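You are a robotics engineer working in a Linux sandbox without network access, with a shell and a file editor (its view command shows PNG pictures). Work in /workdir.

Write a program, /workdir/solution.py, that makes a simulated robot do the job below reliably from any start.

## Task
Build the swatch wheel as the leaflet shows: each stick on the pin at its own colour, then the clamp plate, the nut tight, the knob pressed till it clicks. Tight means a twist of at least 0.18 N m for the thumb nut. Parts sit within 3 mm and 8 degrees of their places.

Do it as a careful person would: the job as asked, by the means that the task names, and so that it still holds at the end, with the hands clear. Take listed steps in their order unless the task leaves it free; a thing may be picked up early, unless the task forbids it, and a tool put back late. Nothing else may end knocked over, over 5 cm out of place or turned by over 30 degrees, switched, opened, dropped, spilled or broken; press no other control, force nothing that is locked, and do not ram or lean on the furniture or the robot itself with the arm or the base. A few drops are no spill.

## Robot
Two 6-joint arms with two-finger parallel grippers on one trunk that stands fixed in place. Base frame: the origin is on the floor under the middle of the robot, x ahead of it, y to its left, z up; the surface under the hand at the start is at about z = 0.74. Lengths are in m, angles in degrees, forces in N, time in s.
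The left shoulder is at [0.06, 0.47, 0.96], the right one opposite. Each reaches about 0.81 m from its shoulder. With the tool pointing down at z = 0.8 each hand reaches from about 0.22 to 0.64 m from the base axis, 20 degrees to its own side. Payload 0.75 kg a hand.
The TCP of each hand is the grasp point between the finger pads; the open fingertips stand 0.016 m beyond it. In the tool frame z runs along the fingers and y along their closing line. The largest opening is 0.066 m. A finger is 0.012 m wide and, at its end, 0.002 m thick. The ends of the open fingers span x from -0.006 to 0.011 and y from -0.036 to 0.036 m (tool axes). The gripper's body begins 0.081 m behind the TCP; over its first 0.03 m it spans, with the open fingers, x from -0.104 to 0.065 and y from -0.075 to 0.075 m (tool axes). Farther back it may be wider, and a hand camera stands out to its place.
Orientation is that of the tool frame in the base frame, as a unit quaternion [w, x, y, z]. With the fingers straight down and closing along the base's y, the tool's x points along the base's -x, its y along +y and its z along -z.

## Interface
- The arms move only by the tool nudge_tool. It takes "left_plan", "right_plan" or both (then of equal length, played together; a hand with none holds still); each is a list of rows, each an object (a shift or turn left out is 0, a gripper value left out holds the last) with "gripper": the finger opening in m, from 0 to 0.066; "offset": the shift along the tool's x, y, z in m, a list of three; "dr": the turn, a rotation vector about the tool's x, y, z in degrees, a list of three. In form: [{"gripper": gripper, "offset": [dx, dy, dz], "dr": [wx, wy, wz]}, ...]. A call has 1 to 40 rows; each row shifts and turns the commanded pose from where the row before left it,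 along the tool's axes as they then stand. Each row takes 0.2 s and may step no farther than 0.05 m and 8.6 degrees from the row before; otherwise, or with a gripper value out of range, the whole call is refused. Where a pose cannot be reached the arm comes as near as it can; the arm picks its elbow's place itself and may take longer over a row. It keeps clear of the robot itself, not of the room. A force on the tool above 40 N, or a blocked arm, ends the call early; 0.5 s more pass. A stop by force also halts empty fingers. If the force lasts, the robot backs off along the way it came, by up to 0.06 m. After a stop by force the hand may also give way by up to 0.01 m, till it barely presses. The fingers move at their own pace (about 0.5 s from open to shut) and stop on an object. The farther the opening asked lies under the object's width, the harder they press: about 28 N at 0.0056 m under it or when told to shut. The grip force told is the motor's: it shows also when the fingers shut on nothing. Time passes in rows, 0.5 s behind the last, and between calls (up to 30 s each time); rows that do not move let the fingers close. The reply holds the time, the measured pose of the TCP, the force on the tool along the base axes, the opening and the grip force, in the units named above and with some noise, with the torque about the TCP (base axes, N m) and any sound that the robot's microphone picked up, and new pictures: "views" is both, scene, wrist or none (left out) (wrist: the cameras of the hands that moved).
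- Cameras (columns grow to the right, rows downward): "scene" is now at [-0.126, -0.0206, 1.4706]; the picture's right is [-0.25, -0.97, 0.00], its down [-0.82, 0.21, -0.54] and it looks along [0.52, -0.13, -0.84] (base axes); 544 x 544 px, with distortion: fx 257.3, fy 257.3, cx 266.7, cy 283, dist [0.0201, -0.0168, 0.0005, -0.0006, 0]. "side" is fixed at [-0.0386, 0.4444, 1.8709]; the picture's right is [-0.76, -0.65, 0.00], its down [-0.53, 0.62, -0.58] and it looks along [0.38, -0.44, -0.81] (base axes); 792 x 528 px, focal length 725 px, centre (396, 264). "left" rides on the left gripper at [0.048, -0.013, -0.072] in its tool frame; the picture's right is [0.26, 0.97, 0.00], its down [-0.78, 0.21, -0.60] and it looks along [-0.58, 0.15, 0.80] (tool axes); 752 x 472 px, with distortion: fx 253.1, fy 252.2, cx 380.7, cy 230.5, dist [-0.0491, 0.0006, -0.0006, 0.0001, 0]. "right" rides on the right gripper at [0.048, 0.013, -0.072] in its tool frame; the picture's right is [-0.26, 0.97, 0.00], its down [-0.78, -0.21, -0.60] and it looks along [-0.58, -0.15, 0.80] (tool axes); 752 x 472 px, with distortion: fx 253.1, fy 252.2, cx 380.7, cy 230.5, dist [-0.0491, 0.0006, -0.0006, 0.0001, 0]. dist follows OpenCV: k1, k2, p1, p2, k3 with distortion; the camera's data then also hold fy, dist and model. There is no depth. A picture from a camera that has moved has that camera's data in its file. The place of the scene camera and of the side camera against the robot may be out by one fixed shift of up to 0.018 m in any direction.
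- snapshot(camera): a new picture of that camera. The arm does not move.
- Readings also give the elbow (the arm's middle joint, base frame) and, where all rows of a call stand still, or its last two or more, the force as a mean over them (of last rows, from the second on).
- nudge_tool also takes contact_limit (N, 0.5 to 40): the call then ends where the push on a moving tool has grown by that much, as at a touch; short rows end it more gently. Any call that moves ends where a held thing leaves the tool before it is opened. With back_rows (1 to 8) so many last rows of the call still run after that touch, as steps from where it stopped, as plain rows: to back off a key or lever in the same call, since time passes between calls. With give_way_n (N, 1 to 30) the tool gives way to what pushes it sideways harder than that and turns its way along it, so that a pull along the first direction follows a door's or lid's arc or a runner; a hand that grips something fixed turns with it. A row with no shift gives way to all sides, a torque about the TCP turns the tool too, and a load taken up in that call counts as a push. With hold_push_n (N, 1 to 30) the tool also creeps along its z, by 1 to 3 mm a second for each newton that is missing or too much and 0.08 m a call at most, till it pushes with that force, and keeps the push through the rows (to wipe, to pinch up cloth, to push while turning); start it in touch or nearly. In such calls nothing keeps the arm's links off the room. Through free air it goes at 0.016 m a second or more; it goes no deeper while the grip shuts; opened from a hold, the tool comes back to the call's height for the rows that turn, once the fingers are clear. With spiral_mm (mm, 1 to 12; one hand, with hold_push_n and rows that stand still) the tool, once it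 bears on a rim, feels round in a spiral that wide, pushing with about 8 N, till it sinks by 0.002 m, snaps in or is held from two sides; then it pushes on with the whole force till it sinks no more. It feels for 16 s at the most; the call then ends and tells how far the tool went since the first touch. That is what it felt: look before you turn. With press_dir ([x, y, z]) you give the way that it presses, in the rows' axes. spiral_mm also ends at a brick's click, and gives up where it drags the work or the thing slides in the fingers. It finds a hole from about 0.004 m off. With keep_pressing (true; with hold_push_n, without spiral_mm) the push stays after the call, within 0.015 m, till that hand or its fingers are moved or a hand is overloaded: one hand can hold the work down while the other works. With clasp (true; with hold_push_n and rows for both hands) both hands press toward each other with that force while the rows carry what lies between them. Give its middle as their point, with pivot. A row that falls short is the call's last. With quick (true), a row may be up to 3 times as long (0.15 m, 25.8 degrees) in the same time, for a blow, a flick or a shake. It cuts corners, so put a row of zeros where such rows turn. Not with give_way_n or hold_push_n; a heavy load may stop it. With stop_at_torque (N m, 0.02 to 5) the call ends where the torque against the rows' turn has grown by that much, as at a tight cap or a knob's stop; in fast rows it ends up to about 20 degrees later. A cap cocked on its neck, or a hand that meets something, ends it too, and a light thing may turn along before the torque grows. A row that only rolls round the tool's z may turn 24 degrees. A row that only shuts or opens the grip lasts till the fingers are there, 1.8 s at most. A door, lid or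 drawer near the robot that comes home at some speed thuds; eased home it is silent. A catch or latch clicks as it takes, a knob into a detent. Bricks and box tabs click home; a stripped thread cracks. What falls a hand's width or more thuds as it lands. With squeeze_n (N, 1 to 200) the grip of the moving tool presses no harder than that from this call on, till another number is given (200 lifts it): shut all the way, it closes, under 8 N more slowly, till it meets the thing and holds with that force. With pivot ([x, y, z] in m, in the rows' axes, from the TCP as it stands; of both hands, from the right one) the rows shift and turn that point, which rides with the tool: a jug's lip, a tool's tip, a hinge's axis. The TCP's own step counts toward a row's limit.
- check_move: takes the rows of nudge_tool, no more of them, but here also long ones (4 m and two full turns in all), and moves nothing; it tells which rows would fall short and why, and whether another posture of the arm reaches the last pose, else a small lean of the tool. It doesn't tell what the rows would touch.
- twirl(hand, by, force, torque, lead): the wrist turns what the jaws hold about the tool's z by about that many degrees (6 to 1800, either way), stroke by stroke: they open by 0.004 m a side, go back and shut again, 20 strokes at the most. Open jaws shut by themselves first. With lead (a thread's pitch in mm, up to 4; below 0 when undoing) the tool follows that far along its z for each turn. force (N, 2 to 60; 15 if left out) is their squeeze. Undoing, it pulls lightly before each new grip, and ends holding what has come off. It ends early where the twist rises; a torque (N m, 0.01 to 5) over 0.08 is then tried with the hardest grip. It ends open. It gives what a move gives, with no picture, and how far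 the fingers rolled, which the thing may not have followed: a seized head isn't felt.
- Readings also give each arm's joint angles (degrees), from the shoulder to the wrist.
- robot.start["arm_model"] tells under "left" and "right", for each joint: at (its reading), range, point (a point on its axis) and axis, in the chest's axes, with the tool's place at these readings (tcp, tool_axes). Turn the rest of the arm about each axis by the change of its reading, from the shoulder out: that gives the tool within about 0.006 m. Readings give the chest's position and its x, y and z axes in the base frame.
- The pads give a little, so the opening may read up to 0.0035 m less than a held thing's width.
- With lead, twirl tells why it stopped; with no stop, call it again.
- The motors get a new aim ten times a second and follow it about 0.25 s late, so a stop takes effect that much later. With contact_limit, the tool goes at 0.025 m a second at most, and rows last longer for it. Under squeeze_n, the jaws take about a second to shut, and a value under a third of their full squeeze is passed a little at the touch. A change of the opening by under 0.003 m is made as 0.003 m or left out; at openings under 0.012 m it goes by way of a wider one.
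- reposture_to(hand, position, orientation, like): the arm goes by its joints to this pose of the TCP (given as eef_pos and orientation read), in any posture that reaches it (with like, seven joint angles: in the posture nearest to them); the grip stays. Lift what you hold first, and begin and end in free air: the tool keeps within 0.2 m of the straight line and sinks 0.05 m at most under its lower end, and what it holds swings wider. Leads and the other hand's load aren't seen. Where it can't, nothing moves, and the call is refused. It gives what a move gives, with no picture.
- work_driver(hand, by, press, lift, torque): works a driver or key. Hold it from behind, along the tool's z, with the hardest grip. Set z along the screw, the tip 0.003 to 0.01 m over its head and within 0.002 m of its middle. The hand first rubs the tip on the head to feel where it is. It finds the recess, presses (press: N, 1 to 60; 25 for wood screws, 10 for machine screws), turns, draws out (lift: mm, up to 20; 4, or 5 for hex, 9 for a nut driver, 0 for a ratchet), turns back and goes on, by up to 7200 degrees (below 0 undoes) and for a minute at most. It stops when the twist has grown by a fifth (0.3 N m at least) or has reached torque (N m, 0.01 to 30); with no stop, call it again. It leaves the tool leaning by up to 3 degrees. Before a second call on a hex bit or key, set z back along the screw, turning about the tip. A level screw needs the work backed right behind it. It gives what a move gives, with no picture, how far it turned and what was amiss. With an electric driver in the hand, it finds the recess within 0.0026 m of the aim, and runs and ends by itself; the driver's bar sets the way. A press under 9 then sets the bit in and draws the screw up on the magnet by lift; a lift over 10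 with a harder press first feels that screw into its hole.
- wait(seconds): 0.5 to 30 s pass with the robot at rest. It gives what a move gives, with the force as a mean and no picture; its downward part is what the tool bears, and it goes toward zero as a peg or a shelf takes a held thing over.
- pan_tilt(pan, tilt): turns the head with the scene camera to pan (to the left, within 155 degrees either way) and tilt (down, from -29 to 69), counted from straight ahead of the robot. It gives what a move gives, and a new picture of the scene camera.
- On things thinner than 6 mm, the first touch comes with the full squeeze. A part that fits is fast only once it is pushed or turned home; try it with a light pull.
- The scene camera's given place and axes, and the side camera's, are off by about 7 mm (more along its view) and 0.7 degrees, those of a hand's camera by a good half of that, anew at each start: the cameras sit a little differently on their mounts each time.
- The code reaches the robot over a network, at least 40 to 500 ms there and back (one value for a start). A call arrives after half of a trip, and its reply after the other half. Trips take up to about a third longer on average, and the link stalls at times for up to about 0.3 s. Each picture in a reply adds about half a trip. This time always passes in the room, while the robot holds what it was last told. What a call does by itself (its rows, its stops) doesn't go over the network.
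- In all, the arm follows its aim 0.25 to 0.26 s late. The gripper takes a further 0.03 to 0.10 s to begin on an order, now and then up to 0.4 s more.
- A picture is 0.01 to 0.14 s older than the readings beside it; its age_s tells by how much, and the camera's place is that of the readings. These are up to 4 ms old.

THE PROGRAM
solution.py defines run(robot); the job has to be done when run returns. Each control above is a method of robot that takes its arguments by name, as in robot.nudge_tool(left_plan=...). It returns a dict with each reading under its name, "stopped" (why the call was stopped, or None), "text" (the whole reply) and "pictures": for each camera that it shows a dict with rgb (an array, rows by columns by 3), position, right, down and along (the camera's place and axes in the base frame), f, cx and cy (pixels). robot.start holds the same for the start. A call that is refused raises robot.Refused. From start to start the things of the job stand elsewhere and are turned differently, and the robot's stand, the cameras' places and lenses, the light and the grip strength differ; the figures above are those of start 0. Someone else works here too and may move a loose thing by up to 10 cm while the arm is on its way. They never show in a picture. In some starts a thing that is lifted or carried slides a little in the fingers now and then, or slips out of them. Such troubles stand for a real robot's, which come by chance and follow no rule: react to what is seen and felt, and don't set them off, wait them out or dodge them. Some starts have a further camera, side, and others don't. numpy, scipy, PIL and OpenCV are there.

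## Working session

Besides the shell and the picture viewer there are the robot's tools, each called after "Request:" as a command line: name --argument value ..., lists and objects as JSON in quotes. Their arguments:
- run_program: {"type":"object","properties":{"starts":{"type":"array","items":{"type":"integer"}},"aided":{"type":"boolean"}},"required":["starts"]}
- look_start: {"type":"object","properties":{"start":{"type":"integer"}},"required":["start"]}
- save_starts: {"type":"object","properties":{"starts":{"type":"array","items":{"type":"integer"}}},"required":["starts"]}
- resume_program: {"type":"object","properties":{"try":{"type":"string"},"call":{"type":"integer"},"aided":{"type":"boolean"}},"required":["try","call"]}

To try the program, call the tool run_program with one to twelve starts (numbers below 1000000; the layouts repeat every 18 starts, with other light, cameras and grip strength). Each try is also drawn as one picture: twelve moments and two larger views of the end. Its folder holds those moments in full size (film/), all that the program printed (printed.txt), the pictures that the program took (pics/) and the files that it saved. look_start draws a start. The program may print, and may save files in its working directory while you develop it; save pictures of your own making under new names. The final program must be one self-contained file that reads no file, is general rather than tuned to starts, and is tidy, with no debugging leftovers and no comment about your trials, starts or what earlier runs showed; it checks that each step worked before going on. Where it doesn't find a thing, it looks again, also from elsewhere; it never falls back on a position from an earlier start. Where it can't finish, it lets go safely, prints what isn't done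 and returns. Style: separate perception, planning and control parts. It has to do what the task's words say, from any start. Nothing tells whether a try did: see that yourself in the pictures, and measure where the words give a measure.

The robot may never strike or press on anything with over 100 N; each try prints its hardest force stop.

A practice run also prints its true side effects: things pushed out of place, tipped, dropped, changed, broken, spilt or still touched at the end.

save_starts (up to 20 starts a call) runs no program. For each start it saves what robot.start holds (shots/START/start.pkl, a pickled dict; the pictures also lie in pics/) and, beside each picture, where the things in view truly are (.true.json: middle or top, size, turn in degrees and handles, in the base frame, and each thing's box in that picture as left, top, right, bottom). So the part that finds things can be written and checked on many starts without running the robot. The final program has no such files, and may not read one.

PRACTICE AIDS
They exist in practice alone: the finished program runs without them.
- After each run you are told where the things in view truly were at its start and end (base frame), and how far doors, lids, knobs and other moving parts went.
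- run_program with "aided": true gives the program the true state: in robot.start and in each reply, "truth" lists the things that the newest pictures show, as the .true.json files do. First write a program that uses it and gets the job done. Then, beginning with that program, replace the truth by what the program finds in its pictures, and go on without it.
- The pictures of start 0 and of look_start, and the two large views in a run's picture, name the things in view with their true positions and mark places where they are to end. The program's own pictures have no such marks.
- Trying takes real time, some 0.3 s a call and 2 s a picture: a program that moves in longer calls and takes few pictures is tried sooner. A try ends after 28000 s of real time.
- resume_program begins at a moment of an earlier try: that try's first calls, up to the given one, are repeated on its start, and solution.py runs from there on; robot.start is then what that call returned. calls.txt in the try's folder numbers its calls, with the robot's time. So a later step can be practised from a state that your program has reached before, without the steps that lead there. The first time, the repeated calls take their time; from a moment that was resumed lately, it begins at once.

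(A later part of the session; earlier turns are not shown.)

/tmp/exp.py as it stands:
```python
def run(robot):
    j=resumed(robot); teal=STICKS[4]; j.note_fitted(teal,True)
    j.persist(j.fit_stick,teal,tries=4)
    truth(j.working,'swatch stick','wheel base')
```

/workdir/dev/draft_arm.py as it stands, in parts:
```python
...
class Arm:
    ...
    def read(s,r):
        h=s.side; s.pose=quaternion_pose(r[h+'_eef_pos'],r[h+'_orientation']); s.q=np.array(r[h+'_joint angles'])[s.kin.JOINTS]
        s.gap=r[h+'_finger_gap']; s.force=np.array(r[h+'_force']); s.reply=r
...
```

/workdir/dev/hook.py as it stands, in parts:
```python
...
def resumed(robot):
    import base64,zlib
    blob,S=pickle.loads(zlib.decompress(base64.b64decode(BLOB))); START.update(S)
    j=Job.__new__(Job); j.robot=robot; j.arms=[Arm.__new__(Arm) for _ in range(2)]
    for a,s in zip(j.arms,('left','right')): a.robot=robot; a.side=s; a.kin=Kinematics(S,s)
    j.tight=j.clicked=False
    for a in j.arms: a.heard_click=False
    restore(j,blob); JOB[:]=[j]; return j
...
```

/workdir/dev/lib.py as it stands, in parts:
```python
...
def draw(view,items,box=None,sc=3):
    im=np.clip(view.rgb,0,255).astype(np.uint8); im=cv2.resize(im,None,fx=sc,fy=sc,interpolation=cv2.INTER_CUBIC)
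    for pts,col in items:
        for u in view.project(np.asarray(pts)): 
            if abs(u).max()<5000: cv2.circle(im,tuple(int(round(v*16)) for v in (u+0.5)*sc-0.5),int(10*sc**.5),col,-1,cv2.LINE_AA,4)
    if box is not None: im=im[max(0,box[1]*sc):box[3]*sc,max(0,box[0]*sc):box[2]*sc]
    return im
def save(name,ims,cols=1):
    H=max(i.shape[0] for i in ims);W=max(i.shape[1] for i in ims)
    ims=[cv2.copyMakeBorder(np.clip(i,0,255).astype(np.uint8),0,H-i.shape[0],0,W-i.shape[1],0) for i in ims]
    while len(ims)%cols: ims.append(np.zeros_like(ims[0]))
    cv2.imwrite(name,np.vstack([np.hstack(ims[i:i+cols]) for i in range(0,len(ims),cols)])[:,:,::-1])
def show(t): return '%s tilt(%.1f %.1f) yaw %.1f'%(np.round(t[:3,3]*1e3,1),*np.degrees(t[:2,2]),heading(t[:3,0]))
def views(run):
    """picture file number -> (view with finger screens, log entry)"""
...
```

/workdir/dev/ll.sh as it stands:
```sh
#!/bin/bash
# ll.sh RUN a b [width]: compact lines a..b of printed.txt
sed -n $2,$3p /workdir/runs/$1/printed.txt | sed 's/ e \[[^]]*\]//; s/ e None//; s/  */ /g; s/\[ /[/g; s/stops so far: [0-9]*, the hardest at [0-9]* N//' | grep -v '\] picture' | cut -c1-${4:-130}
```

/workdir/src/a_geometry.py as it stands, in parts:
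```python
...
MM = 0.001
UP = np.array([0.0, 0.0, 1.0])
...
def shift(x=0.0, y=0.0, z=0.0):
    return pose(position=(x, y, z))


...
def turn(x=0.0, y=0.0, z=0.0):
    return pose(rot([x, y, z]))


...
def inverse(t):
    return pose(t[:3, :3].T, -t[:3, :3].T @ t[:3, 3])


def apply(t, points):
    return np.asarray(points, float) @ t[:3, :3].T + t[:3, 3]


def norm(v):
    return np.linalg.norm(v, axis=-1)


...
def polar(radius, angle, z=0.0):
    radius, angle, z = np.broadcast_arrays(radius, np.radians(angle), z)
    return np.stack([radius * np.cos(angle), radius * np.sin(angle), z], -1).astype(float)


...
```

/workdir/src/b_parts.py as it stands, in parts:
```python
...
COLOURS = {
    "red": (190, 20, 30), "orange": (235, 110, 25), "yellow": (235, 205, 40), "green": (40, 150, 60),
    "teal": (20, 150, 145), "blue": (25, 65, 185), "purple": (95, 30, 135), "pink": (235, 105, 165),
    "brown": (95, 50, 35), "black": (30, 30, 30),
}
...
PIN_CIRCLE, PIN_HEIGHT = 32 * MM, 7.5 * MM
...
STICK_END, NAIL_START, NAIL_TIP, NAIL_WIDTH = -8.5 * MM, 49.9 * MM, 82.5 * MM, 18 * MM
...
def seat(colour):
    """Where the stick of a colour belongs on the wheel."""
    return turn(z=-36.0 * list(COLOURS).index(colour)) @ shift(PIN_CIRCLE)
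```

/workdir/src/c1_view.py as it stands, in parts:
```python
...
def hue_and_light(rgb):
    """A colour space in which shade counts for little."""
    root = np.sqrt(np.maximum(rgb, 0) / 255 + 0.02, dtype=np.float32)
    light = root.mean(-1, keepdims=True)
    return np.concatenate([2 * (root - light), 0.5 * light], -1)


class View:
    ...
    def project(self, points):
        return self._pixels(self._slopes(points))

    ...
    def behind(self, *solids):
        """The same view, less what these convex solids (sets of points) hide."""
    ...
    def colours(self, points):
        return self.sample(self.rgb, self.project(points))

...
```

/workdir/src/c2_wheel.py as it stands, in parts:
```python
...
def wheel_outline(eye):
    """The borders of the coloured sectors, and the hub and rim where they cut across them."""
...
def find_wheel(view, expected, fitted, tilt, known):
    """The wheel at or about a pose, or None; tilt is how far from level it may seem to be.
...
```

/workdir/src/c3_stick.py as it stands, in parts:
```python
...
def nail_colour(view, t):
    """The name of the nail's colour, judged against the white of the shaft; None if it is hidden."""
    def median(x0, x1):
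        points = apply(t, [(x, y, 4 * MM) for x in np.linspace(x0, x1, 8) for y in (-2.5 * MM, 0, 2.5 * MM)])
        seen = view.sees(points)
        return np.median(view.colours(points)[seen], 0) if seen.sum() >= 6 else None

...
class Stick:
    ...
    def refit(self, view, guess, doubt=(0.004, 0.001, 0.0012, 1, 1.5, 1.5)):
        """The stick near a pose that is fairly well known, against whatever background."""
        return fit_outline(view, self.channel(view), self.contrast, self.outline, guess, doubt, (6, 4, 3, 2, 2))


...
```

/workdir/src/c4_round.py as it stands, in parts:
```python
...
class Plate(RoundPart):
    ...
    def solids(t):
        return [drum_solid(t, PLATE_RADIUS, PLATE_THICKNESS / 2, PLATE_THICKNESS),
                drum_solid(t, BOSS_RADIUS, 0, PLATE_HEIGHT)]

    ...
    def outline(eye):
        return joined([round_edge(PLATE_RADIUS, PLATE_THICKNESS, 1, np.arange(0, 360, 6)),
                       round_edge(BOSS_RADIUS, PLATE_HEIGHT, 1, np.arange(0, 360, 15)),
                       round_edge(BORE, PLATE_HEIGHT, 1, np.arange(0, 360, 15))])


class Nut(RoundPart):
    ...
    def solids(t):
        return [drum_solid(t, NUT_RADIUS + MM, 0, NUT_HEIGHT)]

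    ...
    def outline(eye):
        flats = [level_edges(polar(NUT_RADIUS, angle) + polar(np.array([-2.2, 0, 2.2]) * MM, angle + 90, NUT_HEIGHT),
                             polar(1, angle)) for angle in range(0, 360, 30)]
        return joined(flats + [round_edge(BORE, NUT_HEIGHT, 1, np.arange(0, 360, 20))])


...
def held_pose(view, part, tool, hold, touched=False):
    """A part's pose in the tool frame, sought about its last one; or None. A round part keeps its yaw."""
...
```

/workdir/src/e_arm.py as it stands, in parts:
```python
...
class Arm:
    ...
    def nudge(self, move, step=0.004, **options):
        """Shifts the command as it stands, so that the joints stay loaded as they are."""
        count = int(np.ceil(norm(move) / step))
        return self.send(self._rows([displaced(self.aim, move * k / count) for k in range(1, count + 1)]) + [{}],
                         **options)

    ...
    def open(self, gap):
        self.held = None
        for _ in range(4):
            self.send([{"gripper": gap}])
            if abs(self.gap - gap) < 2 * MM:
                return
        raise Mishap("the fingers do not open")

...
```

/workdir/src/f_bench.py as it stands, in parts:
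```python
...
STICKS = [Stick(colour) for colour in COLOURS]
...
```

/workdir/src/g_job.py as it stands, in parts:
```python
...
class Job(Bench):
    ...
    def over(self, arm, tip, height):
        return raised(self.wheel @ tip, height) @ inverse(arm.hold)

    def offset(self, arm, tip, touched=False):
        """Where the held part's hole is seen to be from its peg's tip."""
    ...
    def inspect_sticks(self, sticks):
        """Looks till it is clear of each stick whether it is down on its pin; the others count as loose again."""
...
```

```bash
cd /workdir && cat dev/lib.py dev/rs.sh; find runs -name "*.png" | grep -c pics; find runs -type d -name pics | head; ls shots | head -3; ls shots/0
```

```text
import glob,json,pickle,time,sys,os
for _f in sorted(glob.glob('/workdir/src/[a-d]*.py')): exec(compile(open(_f).read(),_f,'exec'))
np.set_printoptions(precision=4, suppress=True, linewidth=170)
def load(path):
    d=json.load(open(path[:-4]+'.json')); d['rgb']=cv2.imread(path)[:,:,::-1].copy(); return d
def shot(i): return pickle.load(open(f'/workdir/shots/{i}/start.pkl','rb'))
def tool_of(r,h): return quaternion_pose(r[h+'_eef_pos'],r[h+'_orientation'])
def draw(view,items,box=None,sc=3):
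    im=np.clip(view.rgb,0,255).astype(np.uint8); im=cv2.resize(im,None,fx=sc,fy=sc,interpolation=cv2.INTER_CUBIC)
    for pts,col in items:
        for u in view.project(np.asarray(pts)): 
            if abs(u).max()<5000: cv2.circle(im,tuple(int(round(v*16)) for v in (u+0.5)*sc-0.5),int(10*sc**.5),col,-1,cv2.LINE_AA,4)
    if box is not None: im=im[max(0,box[1]*sc):box[3]*sc,max(0,box[0]*sc):box[2]*sc]
    return im
def save(name,ims,cols=1):
    H=max(i.shape[0] for i in ims);W=max(i.shape[1] for i in ims)
    ims=[cv2.copyMakeBorder(np.clip(i,0,255).astype(np.uint8),0,H-i.shape[0],0,W-i.shape[1],0) for i in ims]
    while len(ims)%cols: ims.append(np.zeros_like(ims[0]))
    cv2.imwrite(name,np.vstack([np.hstack(ims[i:i+cols]) for i in range(0,len(ims),cols)])[:,:,::-1])
def show(t): return '%s tilt(%.1f %.1f) yaw %.1f'%(np.round(t[:3,3]*1e3,1),*np.degrees(t[:2,2]),heading(t[:3,0]))
def views(run):
    """picture file number -> (view with finger screens, log entry)"""
    L=[e for e in pickle.load(open(run+'/log.pkl','rb')) if e['name']=='snapshot']
    F=[f for f in sorted(glob.glob(run+'/pics/*.png'),key=lambda f:int(os.path.basename(f).split('_')[0])) if not os.path.basename(f).startswith('000')]
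    class D(dict):
        def __missing__(s,k):
            f,e=s.src[k]; v=View(load(f),e['pose']@e['mount'],e['gain']).behind(*(apply(e['pose'],x) for x in finger_solids(e['gap']))); v.e=e; s[k]=v; return v
    F=F[-len(L):]
    d=D(); d.src={int(os.path.basename(f).split('_')[0]):(f,e) for f,e in zip(F,L)}; return d
#!/bin/bash
# rs.sh RUN n exp.py : development build that resumes with the state logged at call n
cd /workdir; python3 - $1 $2 > /tmp/blob.py <<'P'
import pickle,sys,base64,re,zlib
run,n=sys.argv[1],int(sys.argv[2])
L=pickle.load(open(f'runs/{run}/log.pkl','rb')); e=[e for e in L if e['n']==n][0]
S=pickle.load(open('shots/0/start.pkl','rb')); S={k:S[k] for k in('arm_model','chest axes','chest position')}
S=[e for e in L if e.get('S')][0]['S'] if any(e.get('S') for e in L) else {k:v for k,v in pickle.load(open('shots/%d/start.pkl'%(int(re.search(r'start(\d+)',run)[1])%18),'rb')).items() if k in S}
print('\nBLOB=%r\nFIRST=%d\n'%(base64.b64encode(zlib.compress(pickle.dumps((e['state'],S)))),n))
P
cat src/*.py /tmp/blob.py $3 dev/hook.py > solution.py; python3 -c "import ast;ast.parse(open('solution.py').read())"
1
runs/004_start4/pics
0
1
10
pics
start.pkl
```

```bash
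cd /workdir && dev/ll.sh 029_start96 208 262 120 | grep -v "find_wheel"; echo ...; dev/ll.sh 029_start96 262 500 120 | grep -v '^ \[[0-9]* [0-9]*\] [lr] ' | tail -75
```

```text
# fit_stick green
# take left green
 [131 230] r 4 [328.8 49.6 871.4] q [61 53 42 3 84 -7] F [0.3, 0.2, -4.7] g 65.5 0 tw 0.05
 [132 233] r repost [352.8 -458.8 901.9] q [-1 -3 126 3 59 -6] F [8.8, 0.3, -1.1] g 65.5 0 tw -0.03
 [133 236] l repost [525.1 174.6 874.7] q [33 46 55 -4 80 -134] F [-13.2, 9.3, -1.5] g 65.8 0 tw 0.02
 [134 238] l 8 [526. 174.9 805.8] q [33 51 59 -4 71 -133] F [1.1, -1.4, 3.5] g 65.8 0 tw -0.01
 find green [551.4 181.9 754. ] -> [553.7 183.2 760.5] tilt(0.8 0.4) yaw -161.7 s0.97 n74
 [136 241] l 7 [526.6 175. 787.6] q [33 53 59 -4 69 -130] F [3.0, -2.4, 2.2] g 31.8 0 tw 0.01
 [137 244] l 7 [528.8 175.6 790.7] q [33 53 59 -4 70 -130] F [2.9, -1.3, 2.5] g 25.9 0 tw -0.06
 [138 245] l 5 [527. 174.9 775.7] q [33 54 60 -4 68 -130] F [3.0, -0.7, 2.6] g 25.9 0 tw 0.00
 [139 246] l 2 [527.2 174.6 771.8] q [33 54 59 -4 67 -130] F [1.9, -0.3, 2.7] g 25.9 0 tw -0.09
 [140 248] l 1 [527. 174.7 771.3] q [33 54 60 -4 67 -130] F [6.0, -3.4, 4.8] g 9.8 33 tw 0.01
 [141 249] l 4 [525.6 175.1 798.4] q [33 52 59 -4 71 -130] F [1.4, -0.8, -5.9] g 9.8 33 tw -0.01
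 held_pose green False -> [27.3 -0.1 10.5] tilt(0.2 -0.0) yaw 179.8
 [143 252] l 4 [524.8 174.8 872.8] q [33 47 54 -4 81 -131] F [0.4, 0.2, -4.6] g 9.8 33 tw 0.00
 [144 256] l repost [353.1 23.2 873. ] q [58 42 63 -3 76 84] F [6.3, -8.8, -3.0] g 9.8 33 tw -0.01
 held_pose green False -> [27.2 -0. 9.9] tilt(-0.3 0.1) yaw -179.9
# thread_pin left
 [146 260] l 9 [353.3 26.6 806.1] q [58 46 68 -5 67 85] F [1.4, -2.3, 3.1] g 9.8 33 tw -0.05
 held_pose green False -> [26.3 0.3 11.9] tilt(0.7 0.4) yaw -179.7
 offset left -> [1.2 0.1 1.7]
 [148 263] l 7 [351.7 25.8 808.4] q [58 46 68 -4 68 84] F [1.3, -1.1, 4.0] g 9.8 33 tw -0.02
 [149 265] l 7 [351.6 26.2 806.5] q [58 47 68 -4 68 84] F [-0.9, 2.2, 3.4] g 9.8 33 tw -0.06
 [150 268] l 7 [351.6 26.7 806.4] q [58 46 68 -4 67 84] F [0.1, 0.8, 2.2] g 9.8 34 tw -0.04
 [151 270] l 7 [353.1 25.6 807.9] q [58 47 67 -4 68 84] F [1.9, -1.3, 3.5] g 9.8 33 tw -0.04
 [152 272] l 7 [352.8 26. 807.2] q [58 47 68 -4 68 84] F [1.6, -1.5, 4.0] g 9.8 33 tw -0.09
 [153 273] l 3 [351.7 26.7 802.4] q [58 47 68 -4 67 84] F [0.3, -1.3, 3.7] g 9.8 33 tw -0.07
 [154 275] l 3 [352.3 25.8 802.3] q [58 47 68 -4 67 84] F [-2.7, 4.3, 8.1] g 9.8 32 tw -0.12
 [155 276] l 2 [352.8 25.1 801.5] q [58 47 68 -4 66 84] F [0.2, 2.3, 11.4] g 9.8 33 tw -0.02
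 held_pose green True -> [26.2 0.4 11. ] tilt(-1.6 0.6) yaw -179.5
 offset left -> [0.3 -1.4 -1.5]
 [157 279] l 3 [350.9 25.3 803. ] q [58 47 68 -3 67 84] F [0.0, 0.6, -6.4] g 9.8 33 tw -0.05
 [158 281] l 6 [351.2 26.9 806.7] q [59 46 68 -6 67 86] F [0.8, -0.2, 3.5] g 9.8 33 tw -0.02
 [159 283] l 7 [351.9 25.5 806.8] q [59 47 68 -6 68 86] F [2.5, -2.0, 2.9] g 9.8 33 tw -0.06
 [160 285] l 7 [352. 26. 807.3] q [59 47 68 -6 68 86] F [0.3, -1.3, 3.9] g 9.8 33 tw -0.03
 [161 286] l 3 [351.9 25.5 802.9] q [59 47 68 -6 67 86] F [0.6, 0.0, 4.2] g 9.8 32 tw -0.00
 [162 288] l 3 [352.5 24.3 802.2] q [59 47 68 -6 67 86] F [2.0, -1.4, 9.8] g 9.8 33 tw -0.10
 [163 289] l 2 [352.6 24.2 802.2] q [59 47 68 -6 67 86] F [0.7, -1.2, 14.3] g 9.8 34 tw 0.06
 held_pose green True -> [26. 0.5 10.2] tilt(-3.6 0.8) yaw -179.4
 offset left -> [0.1 -1.5 -1.7]
 [165 292] l 3 [351.3 23.9 803.7] q [59 47 67 -6 68 86] F [0.8, 0.0, -5.2] g 9.8 32 tw -0.00
 [166 294] l 7 [351.6 24.8 809.9] q [60 47 67 -8 69 88] F [1.1, -0.9, 3.0] g 9.8 34 tw -0.06
 [167 296] l 7 [352.4 25.3 808.7] q [59 47 67 -8 68 88] F [0.5, -0.8, 3.2] g 9.8 33 tw -0.05
 [168 298] l 3 [351.9 25.3 803.4] q [60 47 68 -8 68 88] F [2.1, -0.5, 4.5] g 9.8 33 tw -0.06
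 [169 299] l 3 [352.8 23.9 803.1] q [59 47 68 -8 67 88] F [2.1, -0.8, 9.3] g 9.8 33 tw -0.09
...
 find_wheel True -> [302.5 -4.4 788.5] tilt(-0.0 -0.2) yaw 136.0 s0.92 n120
# thread_pin left
 held_pose green False -> [22.7 1.3 5. ] tilt(-19.7 1.6) yaw -178.5
 find_wheel True -> [303.1 -4. 789.1] tilt(-0.0 0.1) yaw 135.9 s0.93 n117
 offset left -> [-0.5 -0.6 2.8]
 held_pose green True -> [22.6 1.4 4.7] tilt(-20.4 1.8) yaw -178.5
 find_wheel True -> [303. -4.1 789.3] tilt(0.0 0.0) yaw 135.9 s0.91 n110
 offset left -> [0.4 -1.3 -3.4]
# inspect_sticks
 find_wheel True -> [302.7 -4.6 788.9] tilt(0.0 -0.1) yaw 136.0 s0.95 n125
 stick_at_seat green -> None
 find_wheel True -> [303.2 -2.2 783.3] tilt(0.2 -0.6) yaw 136.6 s0.96 n261
 stick_at_seat green -> None
 find_wheel True -> [302.6 -4.3 783.7] tilt(0.0 0.2) yaw 136.3 s0.98 n275
 stick_at_seat green -> [329.1 8.1 791.6] tilt(7.7 4.1) yaw 30.4 -19.14890981970983
Trying again: the green stick is not on its pin
# recover
# fit_stick green
# take left green
 find_wheel True -> [300.2 -1. 783.4] tilt(-0.0 0.1) yaw 135.8 s0.87 n182
 stick_at_seat green -> None
 find green [329.1 8.1 791.6] -> [326.1 11.2 784.5] tilt(0.9 0.8) yaw 29.3 s0.99 n75
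 held_pose green False -> None
 held_pose green False -> None
 find_wheel True -> [300.9 -1.6 785.1] tilt(0.1 0.1) yaw 136.0 s0.94 n133
# thread_pin left
 held_pose green False -> [23.4 1.2 6.5] tilt(-6.8 0.0) yaw -179.1
 find_wheel True -> [301.2 -1.2 785.4] tilt(-0.0 0.0) yaw 136.0 s0.94 n117
 offset left -> [1.9 2. 6.9]
 held_pose green True -> [22.6 1.4 6.2] tilt(-8.1 -0.1) yaw -179.2
 find_wheel True -> None
# locate_wheel left
 find_wheel False -> [304.3 -2.2 783.2] tilt(-0.1 -0.3) yaw 137.0 s0.95 n239
Trying again: the wheel has moved
# recover
# fit_stick green
 held_pose green False -> [23.2 0.8 3.1] tilt(-10.0 -0.1) yaw -179.2
 find_wheel True -> [302.7 -3.6 786. ] tilt(-0.1 -0.0) yaw 136.5 s0.93 n125
# thread_pin left
 held_pose green False -> [23.1 0.7 2.9] tilt(-9.5 -0.3) yaw -179.0
 find_wheel True -> [302.3 -2.4 787.2] tilt(-0.1 0.1) yaw 136.0 s0.93 n113
 offset left -> [1.2 -0.3 3.3]
 held_pose green True -> [22.8 0.7 2. ] tilt(-12.1 -0.4) yaw -179.5
 find_wheel True -> None
# locate_wheel left
 find_wheel False -> [303.6 -2.7 783.1] tilt(0.0 -0.1) yaw 136.9 s0.96 n241
Trying again: the wheel has moved
# recover
# fit_stick green
 held_pose green False -> [23.5 0.6 1.7] tilt(-10.6 -0.8) yaw -179.1
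 find_wheel True -> [303.4 -4.7 786.8] tilt(-0.1 0.0) yaw 136.6 s0.95 n124
# thread_pin left
 held_pose green False -> [23.2 0.5 0.4] tilt(-12.1 -0.7) yaw -178.9
 find_wheel True -> [302.2 -2.8 787.4] tilt(-0.0 0.2) yaw 136.0 s0.94 n119
 offset left -> [0.6 -2. 5.6]
 held_pose green True -> [22.7 0.6 -0.1] tilt(-13.6 -0.8) yaw -179.2
 find_wheel True -> None
# locate_wheel left
 find_wheel False -> [303.6 -2.5 783.1] tilt(0.0 -0.2) yaw 137.0 s0.96 n238
Trying again: the wheel has moved
# recover
# fit_stick green
 held_pose green False -> [23.7 0.5 -0.8] tilt(-13.2 -1.4) yaw -179.7
 find_wheel True -> [302.6 -4.8 787.3] tilt(-0.0 -0.0) yaw 136.6 s0.95 n123
# thread_pin left
 held_pose green False -> [23. 0.3 -1.1] tilt(-13.9 -1.8) yaw -179.5
 find_wheel True -> [302.3 -3.3 788. ] tilt(-0.1 0.3) yaw 135.9 s0.93 n116
 offset left -> [0.5 -2.1 3.6]
 held_pose green True -> [22.9 0.2 -1.3] tilt(-14.5 -2.0) yaw -179.7
 find_wheel True -> None
# locate_wheel left
 find_wheel False -> [303.5 -2.9 783.2] tilt(0.2 -0.2) yaw 136.9 s0.96 n238
Stopping: the wheel has moved
# recover
# set_down left
```

```bash
cd /workdir && dev/ll.sh 029_start97 86 275 140 | grep -v '^ \[[0-9]* [0-9]*\] [lr] ' | tail -52
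```

```text
 find_wheel True -> [313.8 -2.2 783.6] tilt(-0.0 -0.1) yaw -167.8 s0.84 n128
 stick_at_seat red -> [283.5 -9.3 791.2] tilt(-8.5 -1.8) yaw -168.3 15.403959037282235
# fit_stick orange
# take left orange
 find orange [543.6 240.6 754.3] -> [548.3 243.2 757.2] tilt(0.8 0.2) yaw -175.7 s1.00 n76
 held_pose orange False -> [27.6 0.2 11.5] tilt(-0.3 0.1) yaw -179.6
 held_pose orange False -> [26.7 0.6 12.7] tilt(0.9 -0.0) yaw -179.5
 find_wheel True -> [313.9 -2.8 784.7] tilt(-0.7 0.8) yaw -167.3 s0.93 n137
# thread_pin left
 held_pose orange False -> [26.7 0.8 13.1] tilt(1.3 -0.2) yaw -179.3
 find_wheel True -> [313.5 -0.5 784.3] tilt(-0.1 -0.1) yaw -166.9 s0.92 n121
 offset left -> [-0.7 -1.8 3.3]
 held_pose orange True -> [27. 0.7 13.3] tilt(1.9 -0.2) yaw -179.4
 find_wheel True -> [313.5 -0.2 784.2] tilt(-0.0 -0.0) yaw -166.8 s0.92 n119
 offset left -> [-0.7 0. -5.8]
# inspect_sticks
 find_wheel True -> [313.1 -0.8 784.3] tilt(-0.1 -0.0) yaw -167.1 s0.92 n134
 stick_at_seat orange -> [283.7 11.9 791.7] tilt(-8.1 3.5) yaw 157.3 16.30967606324691
# fit_stick yellow
# take right yellow
 find yellow [527.3 -255.4 756.7] -> [528.2 -251. 758. ] tilt(0.6 0.3) yaw 179.0 s0.96 n73
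 held_pose yellow False -> [28.5 -0.2 11. ] tilt(0.3 -0.2) yaw 179.3
 held_pose yellow False -> [27.9 -0.4 12.9] tilt(1.9 -0.4) yaw 179.3
 find_wheel True -> [312.5 -3.7 783.2] tilt(0.4 0.0) yaw -167.9 s0.94 n114
# thread_pin right
 held_pose yellow False -> [27.2 -0.3 13.2] tilt(1.4 -0.5) yaw 179.5
 find_wheel True -> [313. -3.4 783.1] tilt(-0.6 -0.4) yaw -167.9 s0.93 n122
 offset right -> [-0.7 -1.8 2.3]
 held_pose yellow True -> [27.9 -0.3 13.2] tilt(1.6 -0.6) yaw 179.4
 find_wheel True -> [312.6 -3.3 783.4] tilt(-0.0 -0.0) yaw -167.9 s0.89 n116
 offset right -> [-0.5 0.1 -5.7]
# inspect_sticks
 find_wheel True -> [312.6 -3.8 783.1] tilt(0.0 0.0) yaw -167.9 s0.91 n135
 stick_at_seat yellow -> None
 find_wheel True -> [311.2 -3.7 782.6] tilt(0.2 0.3) yaw -168.1 s0.92 n258
 stick_at_seat yellow -> None
 find_wheel True -> [312.5 -2.8 783. ] tilt(-0.0 0.1) yaw -168.2 s0.92 n265
 stick_at_seat yellow -> None
 find_wheel True -> [311.1 -0.9 782.8] tilt(0.2 -0.1) yaw -168.0 s0.97 n268
 stick_at_seat yellow -> None
Trying again: the yellow stick is not on its pin
# recover
# fit_stick yellow
# inspect_sticks
 find_wheel True -> [311.4 -1.9 782.9] tilt(0.1 -0.1) yaw -168.1 s0.96 n271
 stick_at_seat yellow -> None
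 find_wheel True -> [312.3 -3.5 782.8] tilt(0.1 0.2) yaw -168.3 s0.94 n266
 stick_at_seat yellow -> None
 find_wheel True -> [313.2 -2.5 783.3] tilt(-0.1 0.1) yaw -168.1 s0.82 n241
 stick_at_seat yellow -> None
 find_wheel True -> [312. -1.3 782.8] tilt(0.1 -0.1) yaw -168.0 s0.96 n273
 stick_at_seat yellow -> None
```

```bash
cd /workdir && ls dev; dev/ll.sh 029_start97 196 222 100 | grep -v find_wheel; cat > dev/x97.py <<'E'

def run(robot):
    j=resumed(robot)
    j.inspect_sticks([STICKS[2]])
E
dev/ll.sh 029_start96 222 330 120 | grep "offset\|find_wheel" | paste - - | cut -c1-130
```

```text
base.py
draft_arm.py
e1.py
e2.py
e3.py
e4.py
e5.py
e6.py
e7.py
e8.py
e9.py
ed.py
g1.py
h1.py
h2.py
h3.py
h4.py
h5.py
h6.py
h7.py
h_a.pkl
h_b.pkl
h_c.pkl
h_d.pkl
hook.py
k1.py
kin.py
lg.sh
lib.py
ll.sh
mk.sh
mont.py
n1.py
n2.py
rs.sh
s1.py
s2.py
s3.py
sk_020_start2.pkl
sk_020_start5.pkl
sk_020_start6.pkl
sk_020_start8.pkl
t1.py
t2.py
t3.py
t4.py
t5.py
t6.py
u1.py
u2.py
u3.py
u4.py
u5.py
u6.py
v1.py
v2.py
v3.py
v4.py
v5.py
v6.py
v7.py
v8.py
v9.py
vis.py
w1.py
w10.py
w11.py
w2.py
w3.py
w4.py
w5.py
w6.py
w7.py
w8.py
w9.py
x1.py
x10.py
x11.py
x12.py
x13.py
x14.py
x15.py
x16.py
x17.py
x18.py
x19.py
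x2.py
x20.py
x21.py
x22.py
x23.py
x24.py
x25.py
x26.py
x27.py
x3.py
x4.py
x5.py
x6.py
x7.py
x8.py
x9.py
 held_pose yellow False -> [27.9 -0.4 12.9] tilt(1.9 -0.4) yaw 179.3
# thread_pin right
 [131 220] r 9 [282.2 46.4 805. ] q [67 56 48 -3 78 -52] F [-0.1, -0.7, 3.4] g 9.9 33 tw 0.04
 held_pose yellow False -> [27.2 -0.3 13.2] tilt(1.4 -0.5) yaw 179.5
 offset right -> [-0.7 -1.8 2.3]
 [133 223] r 7 [282.5 47.4 802.3] q [67 55 50 -3 76 -52] F [3.8, 6.6, 2.9] g 9.9 33 tw 0.07
 [134 226] r 7 [283. 47.9 807.3] q [67 55 50 -3 76 -52] F [0.6, 2.0, 2.7] g 9.9 33 tw 0.03
 [135 227] r 3 [281.7 48.5 800.5] q [67 55 51 -3 75 -52] F [0.9, 0.4, 4.0] g 9.9 33 tw 0.06
 [136 228] r 2 [281.7 48.7 797.7] q [68 56 51 -3 75 -52] F [-1.7, -3.8, 4.0] g 9.9 33 tw 0.03
 held_pose yellow True -> [27.9 -0.3 13.2] tilt(1.6 -0.6) yaw 179.4
 offset right -> [-0.5 0.1 -5.7]
 [138 230] r 1 [281.7 48.7 797.5] q [68 56 51 -3 75 -52] F [0.0, 1.3, 3.2] g 10.5 8 tw 0.06
 [139 232] r 2 [281.7 48.7 793.3] q [67 56 51 -3 74 -52] F [5.3, 12.6, 7.1] g 10.5 5 tw 0.04
 [140 234] r 1 [281.7 48.8 793.1] q [67 56 51 -3 74 -52] F [2.2, 4.9, 0.8] g 20.7 0 tw -0.01
 [141 236] r 5 [280.7 47.1 823. ] q [67 53 50 -2 78 -52] F [0.2, -0.7, -5.6] g 20.7 0 tw -0.01
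 [142 238] r 1 [280.7 47. 823.1] q [67 53 50 -3 78 -52] F [-1.5, -3.6, -0.7] g 66.0 0 tw -0.00
# inspect_sticks
 stick_at_seat yellow -> None
 [144 240] r 4 [279.4 45.8 869.2] q [67 51 46 -2 85 -52] F [-1.0, -2.9, -6.0] g 66.0 0 tw 0.02
 [145 241] r repost [320.9 3.9 898.3] q [61 43 54 -1 83 -1] F [9.5, 18.3, -0.7] g 66.0 0 tw 0.02
 find_wheel True -> [301.6 -1.2 783.3] tilt(-0.5 -0.2) yaw 136.3 s0.89 n152	 find_wheel True -> [300.5 -0.6 784.8] tilt(0.0 -0.1) 
 offset left -> [1.2 0.1 1.7]	 find_wheel True -> [300.8 -0.4 784.8] tilt(0.1 -0.1) yaw 135.8 s0.91 n114
 offset left -> [0.3 -1.4 -1.5]	 find_wheel True -> [301.3 -1. 785.5] tilt(0.0 -0.1) yaw 135.8 s0.91 n112
 offset left -> [0.1 -1.5 -1.7]	 find_wheel True -> [301.6 -1.2 785.8] tilt(0.0 -0.1) yaw 135.8 s0.92 n113
 offset left -> [0.5 -1.6 -1.9]	 find_wheel True -> [301.6 -1.4 786. ] tilt(-0.0 -0.0) yaw 135.8 s0.92 n109
 offset left -> [0.8 -1.3 -1.7]	 find_wheel True -> [302.2 -1.8 786.5] tilt(0.0 -0.0) yaw 135.8 s0.93 n111
 offset left -> [-0.1 -0.7 -2.2]	 find_wheel True -> [302.3 -2.6 787.2] tilt(-0.0 0.1) yaw 135.9 s0.92 n113
 offset left -> [1.7 -1.4 -2.3]	 find_wheel True -> [302.3 -2.3 787.3] tilt(-0.1 0.1) yaw 135.9 s0.91 n111
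 offset left -> [0.6 -1.1 -2.1]	 find_wheel True -> [302.4 -3. 787.8] tilt(-0.1 0.1) yaw 135.8 s0.90 n113
 offset left -> [-0. -0.8 -2.9]	 find_wheel True -> [302.7 -2.8 787.9] tilt(-0.1 0.0) yaw 135.7 s0.92 n112
 offset left -> [0.4 0.1 -3.1]	
```

```bash
cd /workdir && dev/rs.sh 029_start97 142 dev/x97.py
```

```text
(no output)
```

Request:
resume_program --try "029_start97" --call 142 --aided true

```text
start 97: the program ran to its end; ended at 248 s after 8 calls; force stops 0; side effects: none; picture: runs/030_start97/film.png
truly, at the start (base frame, m): swatch wheel base middle [0.57, -0.005, 0.784], turned 98.0 degrees; swatch stick middle [0.492, -0.319, 0.759], turned 179.0 degrees; swatch stick middle [0.508, 0.241, 0.759], turned -176.0 degrees; swatch stick middle [0.493, -0.249, 0.759], turned 179.0 degrees; swatch stick middle [0.513, 0.172, 0.759], turned -176.0 degrees; swatch stick middle [0.491, -0.389, 0.759], turned 179.0 degrees; swatch stick middle [0.505, 0.276, 0.759], turned -176.0 degrees; swatch stick middle [0.493, -0.284, 0.759], turned 179.0 degrees; swatch stick middle [0.516, 0.137, 0.759], turned -176.0 degrees; swatch stick middle [0.492, -0.354, 0.759], turned 179.0 degrees; swatch stick middle [0.51, 0.206, 0.759], turned -176.0 degrees; clamp plate middle [0.614, 0.214, 0.756], turned -86.0 degrees; thumb nut middle [0.621, -0.268, 0.752], turned 138.0 degrees; gem knob middle [0.587, -0.477, 0.752], turned 93.0 degrees; right swatch board middle [0.542, -0.32, 0.748], turned -91.0 degrees; left swatch board middle [0.56, 0.21, 0.748], turned -86.0 degrees
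truly, at the end (base frame, m): swatch wheel base middle [0.313, 0.001, 0.784], turned 103.0 degrees; swatch stick middle [0.245, -0.014, 0.786], turned -167.0 degrees; swatch stick middle [0.248, 0.029, 0.786], turned 157.0 degrees; swatch stick middle [0.277, 0.06, 0.786], turned 121.0 degrees; swatch stick middle [0.513, 0.172, 0.759], turned -176.0 degrees; swatch stick middle [0.491, -0.389, 0.759], turned 179.0 degrees; swatch stick middle [0.505, 0.276, 0.759], turned -176.0 degrees; swatch stick middle [0.493, -0.284, 0.759], turned 179.0 degrees; swatch stick middle [0.516, 0.137, 0.759], turned -176.0 degrees; swatch stick middle [0.492, -0.354, 0.759], turned 179.0 degrees; swatch stick middle [0.51, 0.206, 0.759], turned -176.0 degrees; clamp plate middle [0.614, 0.214, 0.756], turned -86.0 degrees; thumb nut middle [0.621, -0.268, 0.752], turned 138.0 degrees; gem knob middle [0.587, -0.477, 0.752], turned 93.0 degrees; left swatch board middle [0.56, 0.21, 0.748], turned -86.0 degrees; right swatch board middle [0.542, -0.32, 0.748], turned -91.0 degrees
# inspect_sticks
  [143] picture
    find_wheel True -> [312.6  -3.8 783.1] tilt(0.0 0.0) yaw -167.9 s0.91 n135
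    stick_at_seat yellow -> None
  [144 240] r 4 [279.4  45.7 868.8] e [ 0.  -2.6 -1.8  0.1  1.  -0.1] q [ 68  51  47  -2  84 -52] F [-0.1, -3.1, -5.6] g 66.0 0 tw -0.00
  [145 241] r repost [320.1   3.2 898.5] e None q [61 43 55 -1 83 -1] F [10.2, 18.8, 0.3] g 66.0 0 tw 0.01
  [146] picture
    find_wheel True -> [310.9  -3.4 782.3] tilt(0.2 0.4) yaw -168.0 s0.93 n263
    stick_at_seat yellow -> None
  [147 244] r repost [305.5   5.3 897.8] e None q [ 63  42  57  -1  83 -89] F [8.0, 14.1, -0.3] g 66.0 0 tw -0.05
  [148] picture
    find_wheel True -> [312.9  -2.5 782.8] tilt(0.0 0.1) yaw -168.2 s0.92 n264
    stick_at_seat yellow -> None
  [149 248] r repost [318.6 -10.6 898.8] e None q [61 40 60 -1 81 89] F [9.5, 16.9, -0.5] g 66.0 0 tw 0.05
  [150] picture
    find_wheel True -> [310.8  -1.1 783. ] tilt(0.2 -0.1) yaw -167.9 s0.96 n266
    stick_at_seat yellow -> None
cpu 1
```

```bash
cd /workdir && export OMP_NUM_THREADS=1 && ls runs/030_start97/pics; cat > dev/y1.py <<'E'
exec(open('/workdir/dev/lib.py').read())
V=views('runs/030_start97'); ims=[]
st=Stick('yellow')
for k in V.src:
    v=V[k]; f=find_wheel(v,v.e['wheel'],['red','orange'],1,True); w=f.pose
    place=w@seat('yellow')
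    fit=max((st.refit(v,place@turn(z=y),(MM,MM,MM/2,1,.5,3)) for y in(0,-3.5,3.5)),key=lambda f:f.merit)
    def med(x0,x1):
        p=apply(fit.pose,[(x,y,4*MM) for x in np.linspace(x0,x1,8) for y in(-2.5*MM,0,2.5*MM)]); return np.median(v.colours(p),0)
    n,s=med(NAIL_START+5*MM,NAIL_TIP-9*MM),med(20*MM,NAIL_START-4*MM)
    print(k,fit.count,round(fit.merit,1),round(fit.support,2),nail_colour(v,fit.pose),n,s,v.e['gain'],np.round(norm(hue_and_light(np.array(list(COLOURS.values())))-hue_and_light(n/s*215)),2))
    c=v.project(apply(w,[(0,0,0)]))[0].astype(int)
    ims.append(draw(v,[(apply(fit.pose,st.outline(apply(inverse(fit.pose),v.eye))[0]),(255,0,0))],(c[0]-160,c[1]-120,c[0]+160,c[1]+150),2))
save('v/y1.png',ims,2)
E
python3 dev/y1.py
```

```text
174_right.json
174_right.png
177_right.json
177_right.png
179_right.json
179_right.png
181_right.json
181_right.png
174 57 29.8 0.89 None [150.4665 157.2014  73.3509] [150.2989 157.1966 159.5712] [0.5908 0.6179 0.6269] [0.82 0.53 0.38 0.62 1.07 1.21 0.95 0.65 0.37 0.53]
177 49 25.8 0.86 None [150.6142 157.415   79.7268] [150.3871 157.1845 159.6869] [0.5908 0.6179 0.6269] [0.81 0.55 0.42 0.6  1.04 1.17 0.91 0.62 0.34 0.49]
179 61 31.3 0.95 None [150.4238 157.3311  92.2755] [150.4033 157.1145 159.5957] [0.5908 0.6179 0.6269] [0.81 0.61 0.5  0.56 0.98 1.1  0.84 0.57 0.31 0.43]
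181 26 11.9 0.79 None [25.4412 15.7559  8.649 ] [150.0017 156.3808 159.2198] [0.5908 0.6179 0.6269] [0.71 0.7  0.71 0.63 0.95 0.96 0.64 0.45 0.16 0.21]
```

View /workdir/v/y1.png

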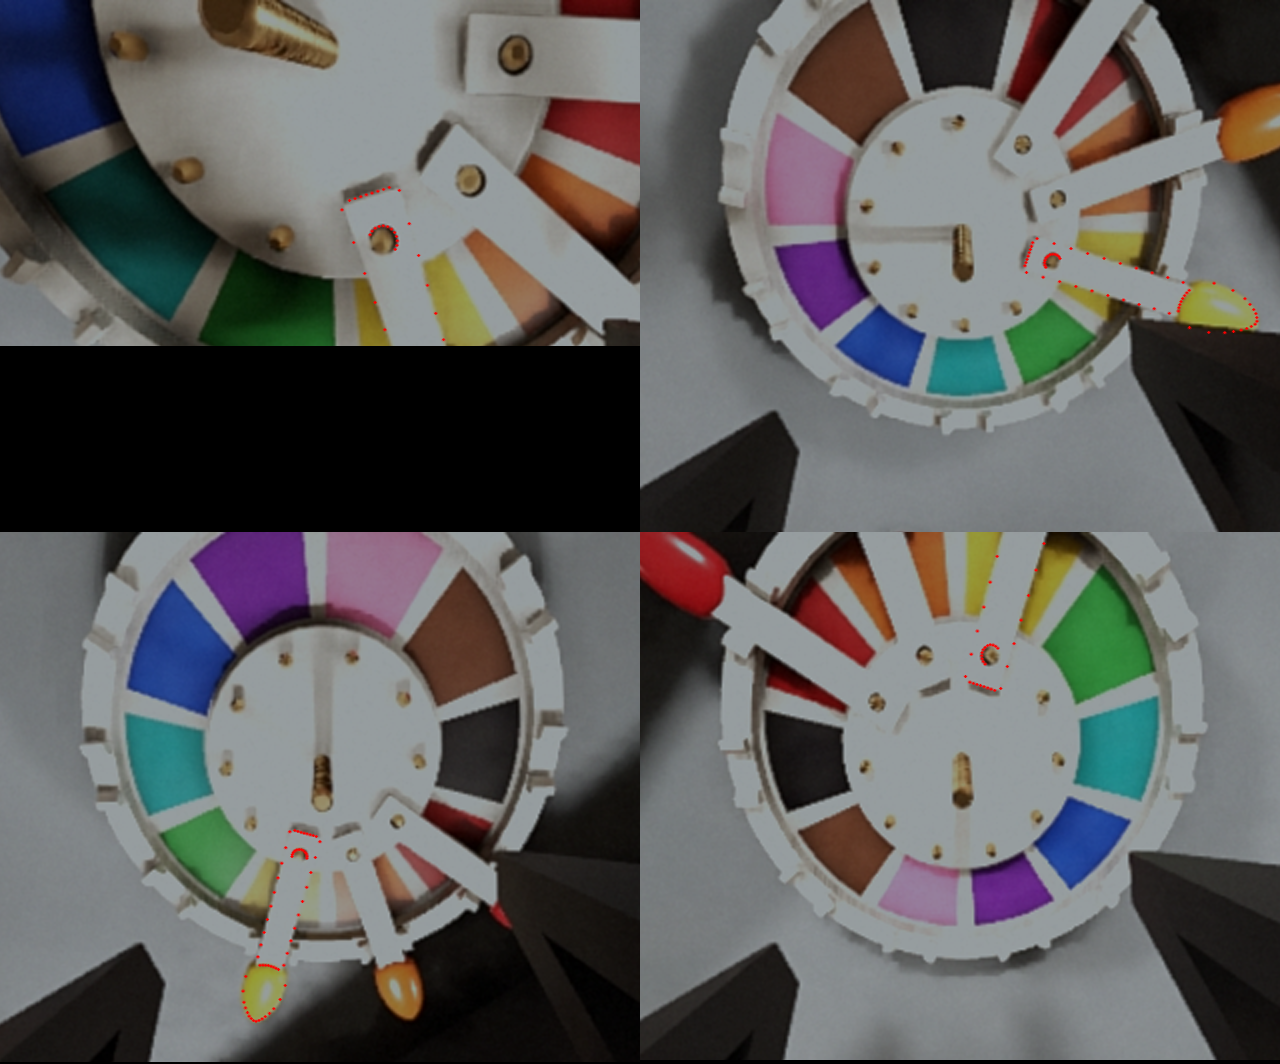

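View /workdir/runs/030_start97/pics/177_right.png

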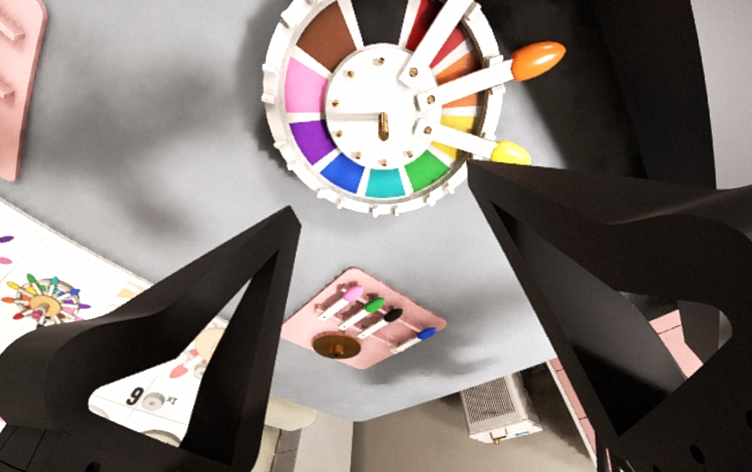

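```bash
cd /workdir && cat > dev/x96.py <<'E'

def run(robot):
    j=resumed(robot); arm=j.working; part=arm.held
    tip=seat('green')@shift(z=PIN_HEIGHT)
    j.offset(arm,tip)
    hole,goal=arm.hold[:3,3],j.over(arm,tip,0)
    for k in range(5):
        arm.nudge(-UP*2*MM); j.offset(arm,tip,True)
E
dev/rs.sh 029_start96 152 dev/x96.py
```

```text
(no output)
```

Request:
resume_program --try "029_start96" --call 152 --aided true

```text
start 96: the program ran to its end; ended at 283 s after 11 calls; force stops 0; side effects: swatch green is still touched; picture: runs/031_start96/film.png
truly, at the start (base frame, m): swatch wheel base middle [0.572, -0.036, 0.784], turned 63.0 degrees; swatch stick middle [0.495, -0.31, 0.759], turned 180.0 degrees; swatch stick middle [0.49, 0.24, 0.759], turned -160.0 degrees; swatch stick middle [0.495, -0.24, 0.759], turned 180.0 degrees; swatch stick middle [0.514, 0.174, 0.759], turned -160.0 degrees; swatch stick middle [0.495, -0.38, 0.759], turned 180.0 degrees; swatch stick middle [0.478, 0.273, 0.759], turned -160.0 degrees; swatch stick middle [0.495, -0.275, 0.759], turned 180.0 degrees; swatch stick middle [0.526, 0.142, 0.759], turned -160.0 degrees; swatch stick middle [0.495, -0.345, 0.759], turned 180.0 degrees; swatch stick middle [0.502, 0.207, 0.759], turned -160.0 degrees; clamp plate middle [0.6, 0.243, 0.756], turned -70.0 degrees; thumb nut middle [0.6, -0.27, 0.752], turned -90.0 degrees; gem knob middle [0.525, -0.449, 0.752], turned -110.0 degrees; right swatch board middle [0.545, -0.31, 0.748], turned -90.0 degrees; left swatch board middle [0.548, 0.224, 0.748], turned -70.0 degrees
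truly, at the end (base frame, m): swatch wheel base middle [0.297, 0.0, 0.784], turned 48.0 degrees; swatch stick middle [0.245, 0.048, 0.786], turned 138.0 degrees; swatch stick middle [0.282, 0.068, 0.786], turned 102.0 degrees; swatch stick middle [0.326, 0.064, 0.786], turned 65.0 degrees; swatch stick middle [0.356, 0.033, 0.792], turned 30.0 degrees; swatch stick middle [0.496, -0.38, 0.759], turned 180.0 degrees; swatch stick middle [0.478, 0.273, 0.759], turned -160.0 degrees; swatch stick middle [0.496, -0.275, 0.759], turned 180.0 degrees; swatch stick middle [0.526, 0.142, 0.759], turned -160.0 degrees; swatch stick middle [0.496, -0.345, 0.759], turned 180.0 degrees; swatch stick middle [0.502, 0.207, 0.759], turned -160.0 degrees; clamp plate middle [0.6, 0.243, 0.756], turned -70.0 degrees; thumb nut middle [0.6, -0.27, 0.752], turned -90.0 degrees; gem knob middle [0.525, -0.449, 0.752], turned -110.0 degrees; left swatch board middle [0.548, 0.224, 0.748], turned -70.0 degrees; right swatch board middle [0.545, -0.31, 0.748], turned -90.0 degrees
.7 785. ] tilt(0.0 -0.0) yaw 135.8 s0.92 n113
    offset left True -> [-0.8  0.3 -1. ]
  [158 278] l 2 [352.2  26.1 802.7] e [ 0.  -0.3  0.1  0.3 -0.3  0. ] q [58 47 68 -4 67 84] F [2.7, -2.2, 5.4] g 9.8 33 tw -0.08
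  [159] picture
    held_pose green True -> [26.4  0.3 11.4] tilt(0.1 1.0) yaw -179.8
    find_wheel True -> [300.8  -0.6 785. ] tilt(0.0 -0.0) yaw 135.9 s0.90 n113
    offset left True -> [-0.5 -0.4 -1. ]
  [160 280] l 2 [352.4  25.9 802.2] e [ 0.1 -0.  -0.1  0.3 -0.2  0.1] q [58 47 68 -4 67 84] F [2.0, -2.7, 8.7] g 9.8 33 tw -0.10
  [161] picture
    held_pose green True -> [26.4  0.4 10.8] tilt(-1.3 1.2) yaw -179.7
    find_wheel True -> [300.9  -0.6 785.1] tilt(0.0 -0.0) yaw 135.9 s0.92 n115
    offset left True -> [-0.3 -0.6 -0.9]
  [162 282] l 2 [352.8  25.2 802. ] e [ 0.1  0.1  0.1  0.3 -0.3  0.1] q [58 47 68 -4 66 84] F [0.2, 0.7, 8.5] g 9.8 34 tw -0.07
  [163] picture
    held_pose green True -> [26.4  0.2 10.7] tilt(-1.4 1.3) yaw -179.8
    find_wheel True -> [301.   -0.6 784.9] tilt(0.0 -0.0) yaw 135.9 s0.91 n114
    offset left True -> [ 0.1 -1.5 -0.8]
cpu 3
```

```bash
cd /workdir && export OMP_NUM_THREADS=1 && dev/ll.sh 031_start96 1 16 120; cat > dev/y2.py <<'E'
exec(open('/workdir/dev/lib.py').read())
V=views('runs/031_start96'); ims=[]
st=Stick('green'); ks=list(V.src)
for k in ks[:1]+ks[2:3]:
    v=V[k]; e=v.e; hold=held_pose(v,st,e['pose'],e['hold']); t=e['pose']@hold
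    f=find_wheel(v.behind(*st.solids(t)),e['wheel'],e['fitted'],0.2,True); w=f.pose
    pins=np.vstack([apply(w@seat(c),polar(2*MM,np.arange(0,360,30),z)) for c in COLOURS for z in (0,PIN_HEIGHT)])
    items=[(apply(t,st.outline(apply(inverse(t),v.eye))[0]),(255,0,0)),(apply(w,wheel_outline(apply(inverse(w),v.eye))[0]),(0,255,255)),(pins,(0,255,0))]
    c=v.project(t[None,:3,3])[0].astype(int)
    ims+= [draw(v,items,(150,0,600,330),2),draw(v,items,(c[0]-45,c[1]-40,c[0]+45,c[1]+42),8)]
    print([ (x['name'],x['centre'],x['yaw'],x['tilt']) for x in e['r']['truth'] if 'wheel' in x['name'] or 'green' in x['name']], show(e['mount']))
save('v/y2.png',ims,2)
E
python3 dev/y2.py
```

```text
 held_pose green False -> [26.3 0.3 11.6] tilt(0.3 0.6) yaw -179.7
 find_wheel True -> [300.9 -0.7 785. ] tilt(0.1 -0.0) yaw 135.9 s0.92 n121
 offset left -> [0.1 -0.4 3.5]
 [154 274] l 2 [352. 26.5 805.1] q [58 47 68 -4 67 84] F [1.8, -1.3, 4.0] g 9.8 33 tw -0.03
 held_pose green True -> [26.4 0.3 11.5] tilt(0.2 0.7) yaw -179.8
 find_wheel True -> [300.7 -0.6 784.7] tilt(0.0 -0.0) yaw 135.9 s0.92 n117
 offset left True -> [-0.5 0. 1.7]
 [156 276] l 2 [351.8 26.7 802.6] q [58 47 68 -4 67 84] F [0.0, 1.1, 3.2] g 9.8 33 tw -0.02
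 held_pose green True -> [26.4 0.3 11.4] tilt(0.2 0.8) yaw -179.7
 find_wheel True -> [300.7 -0.7 785. ] tilt(0.0 -0.0) yaw 135.8 s0.92 n113
 offset left True -> [-0.8 0.3 -1. ]
 [158 278] l 2 [352.2 26.1 802.7] q [58 47 68 -4 67 84] F [2.7, -2.2, 5.4] g 9.8 33 tw -0.08
[('swatch wheel base', [0.297, 0.0, 0.784], 48.0, 0)] [ 53.7 -11.2 -78.9] tilt(-33.2 8.9) yaw 75.4
[('swatch wheel base', [0.297, 0.0, 0.784], 48.0, 0)] [ 53.7 -11.2 -78.9] tilt(-33.2 8.9) yaw 75.4
```

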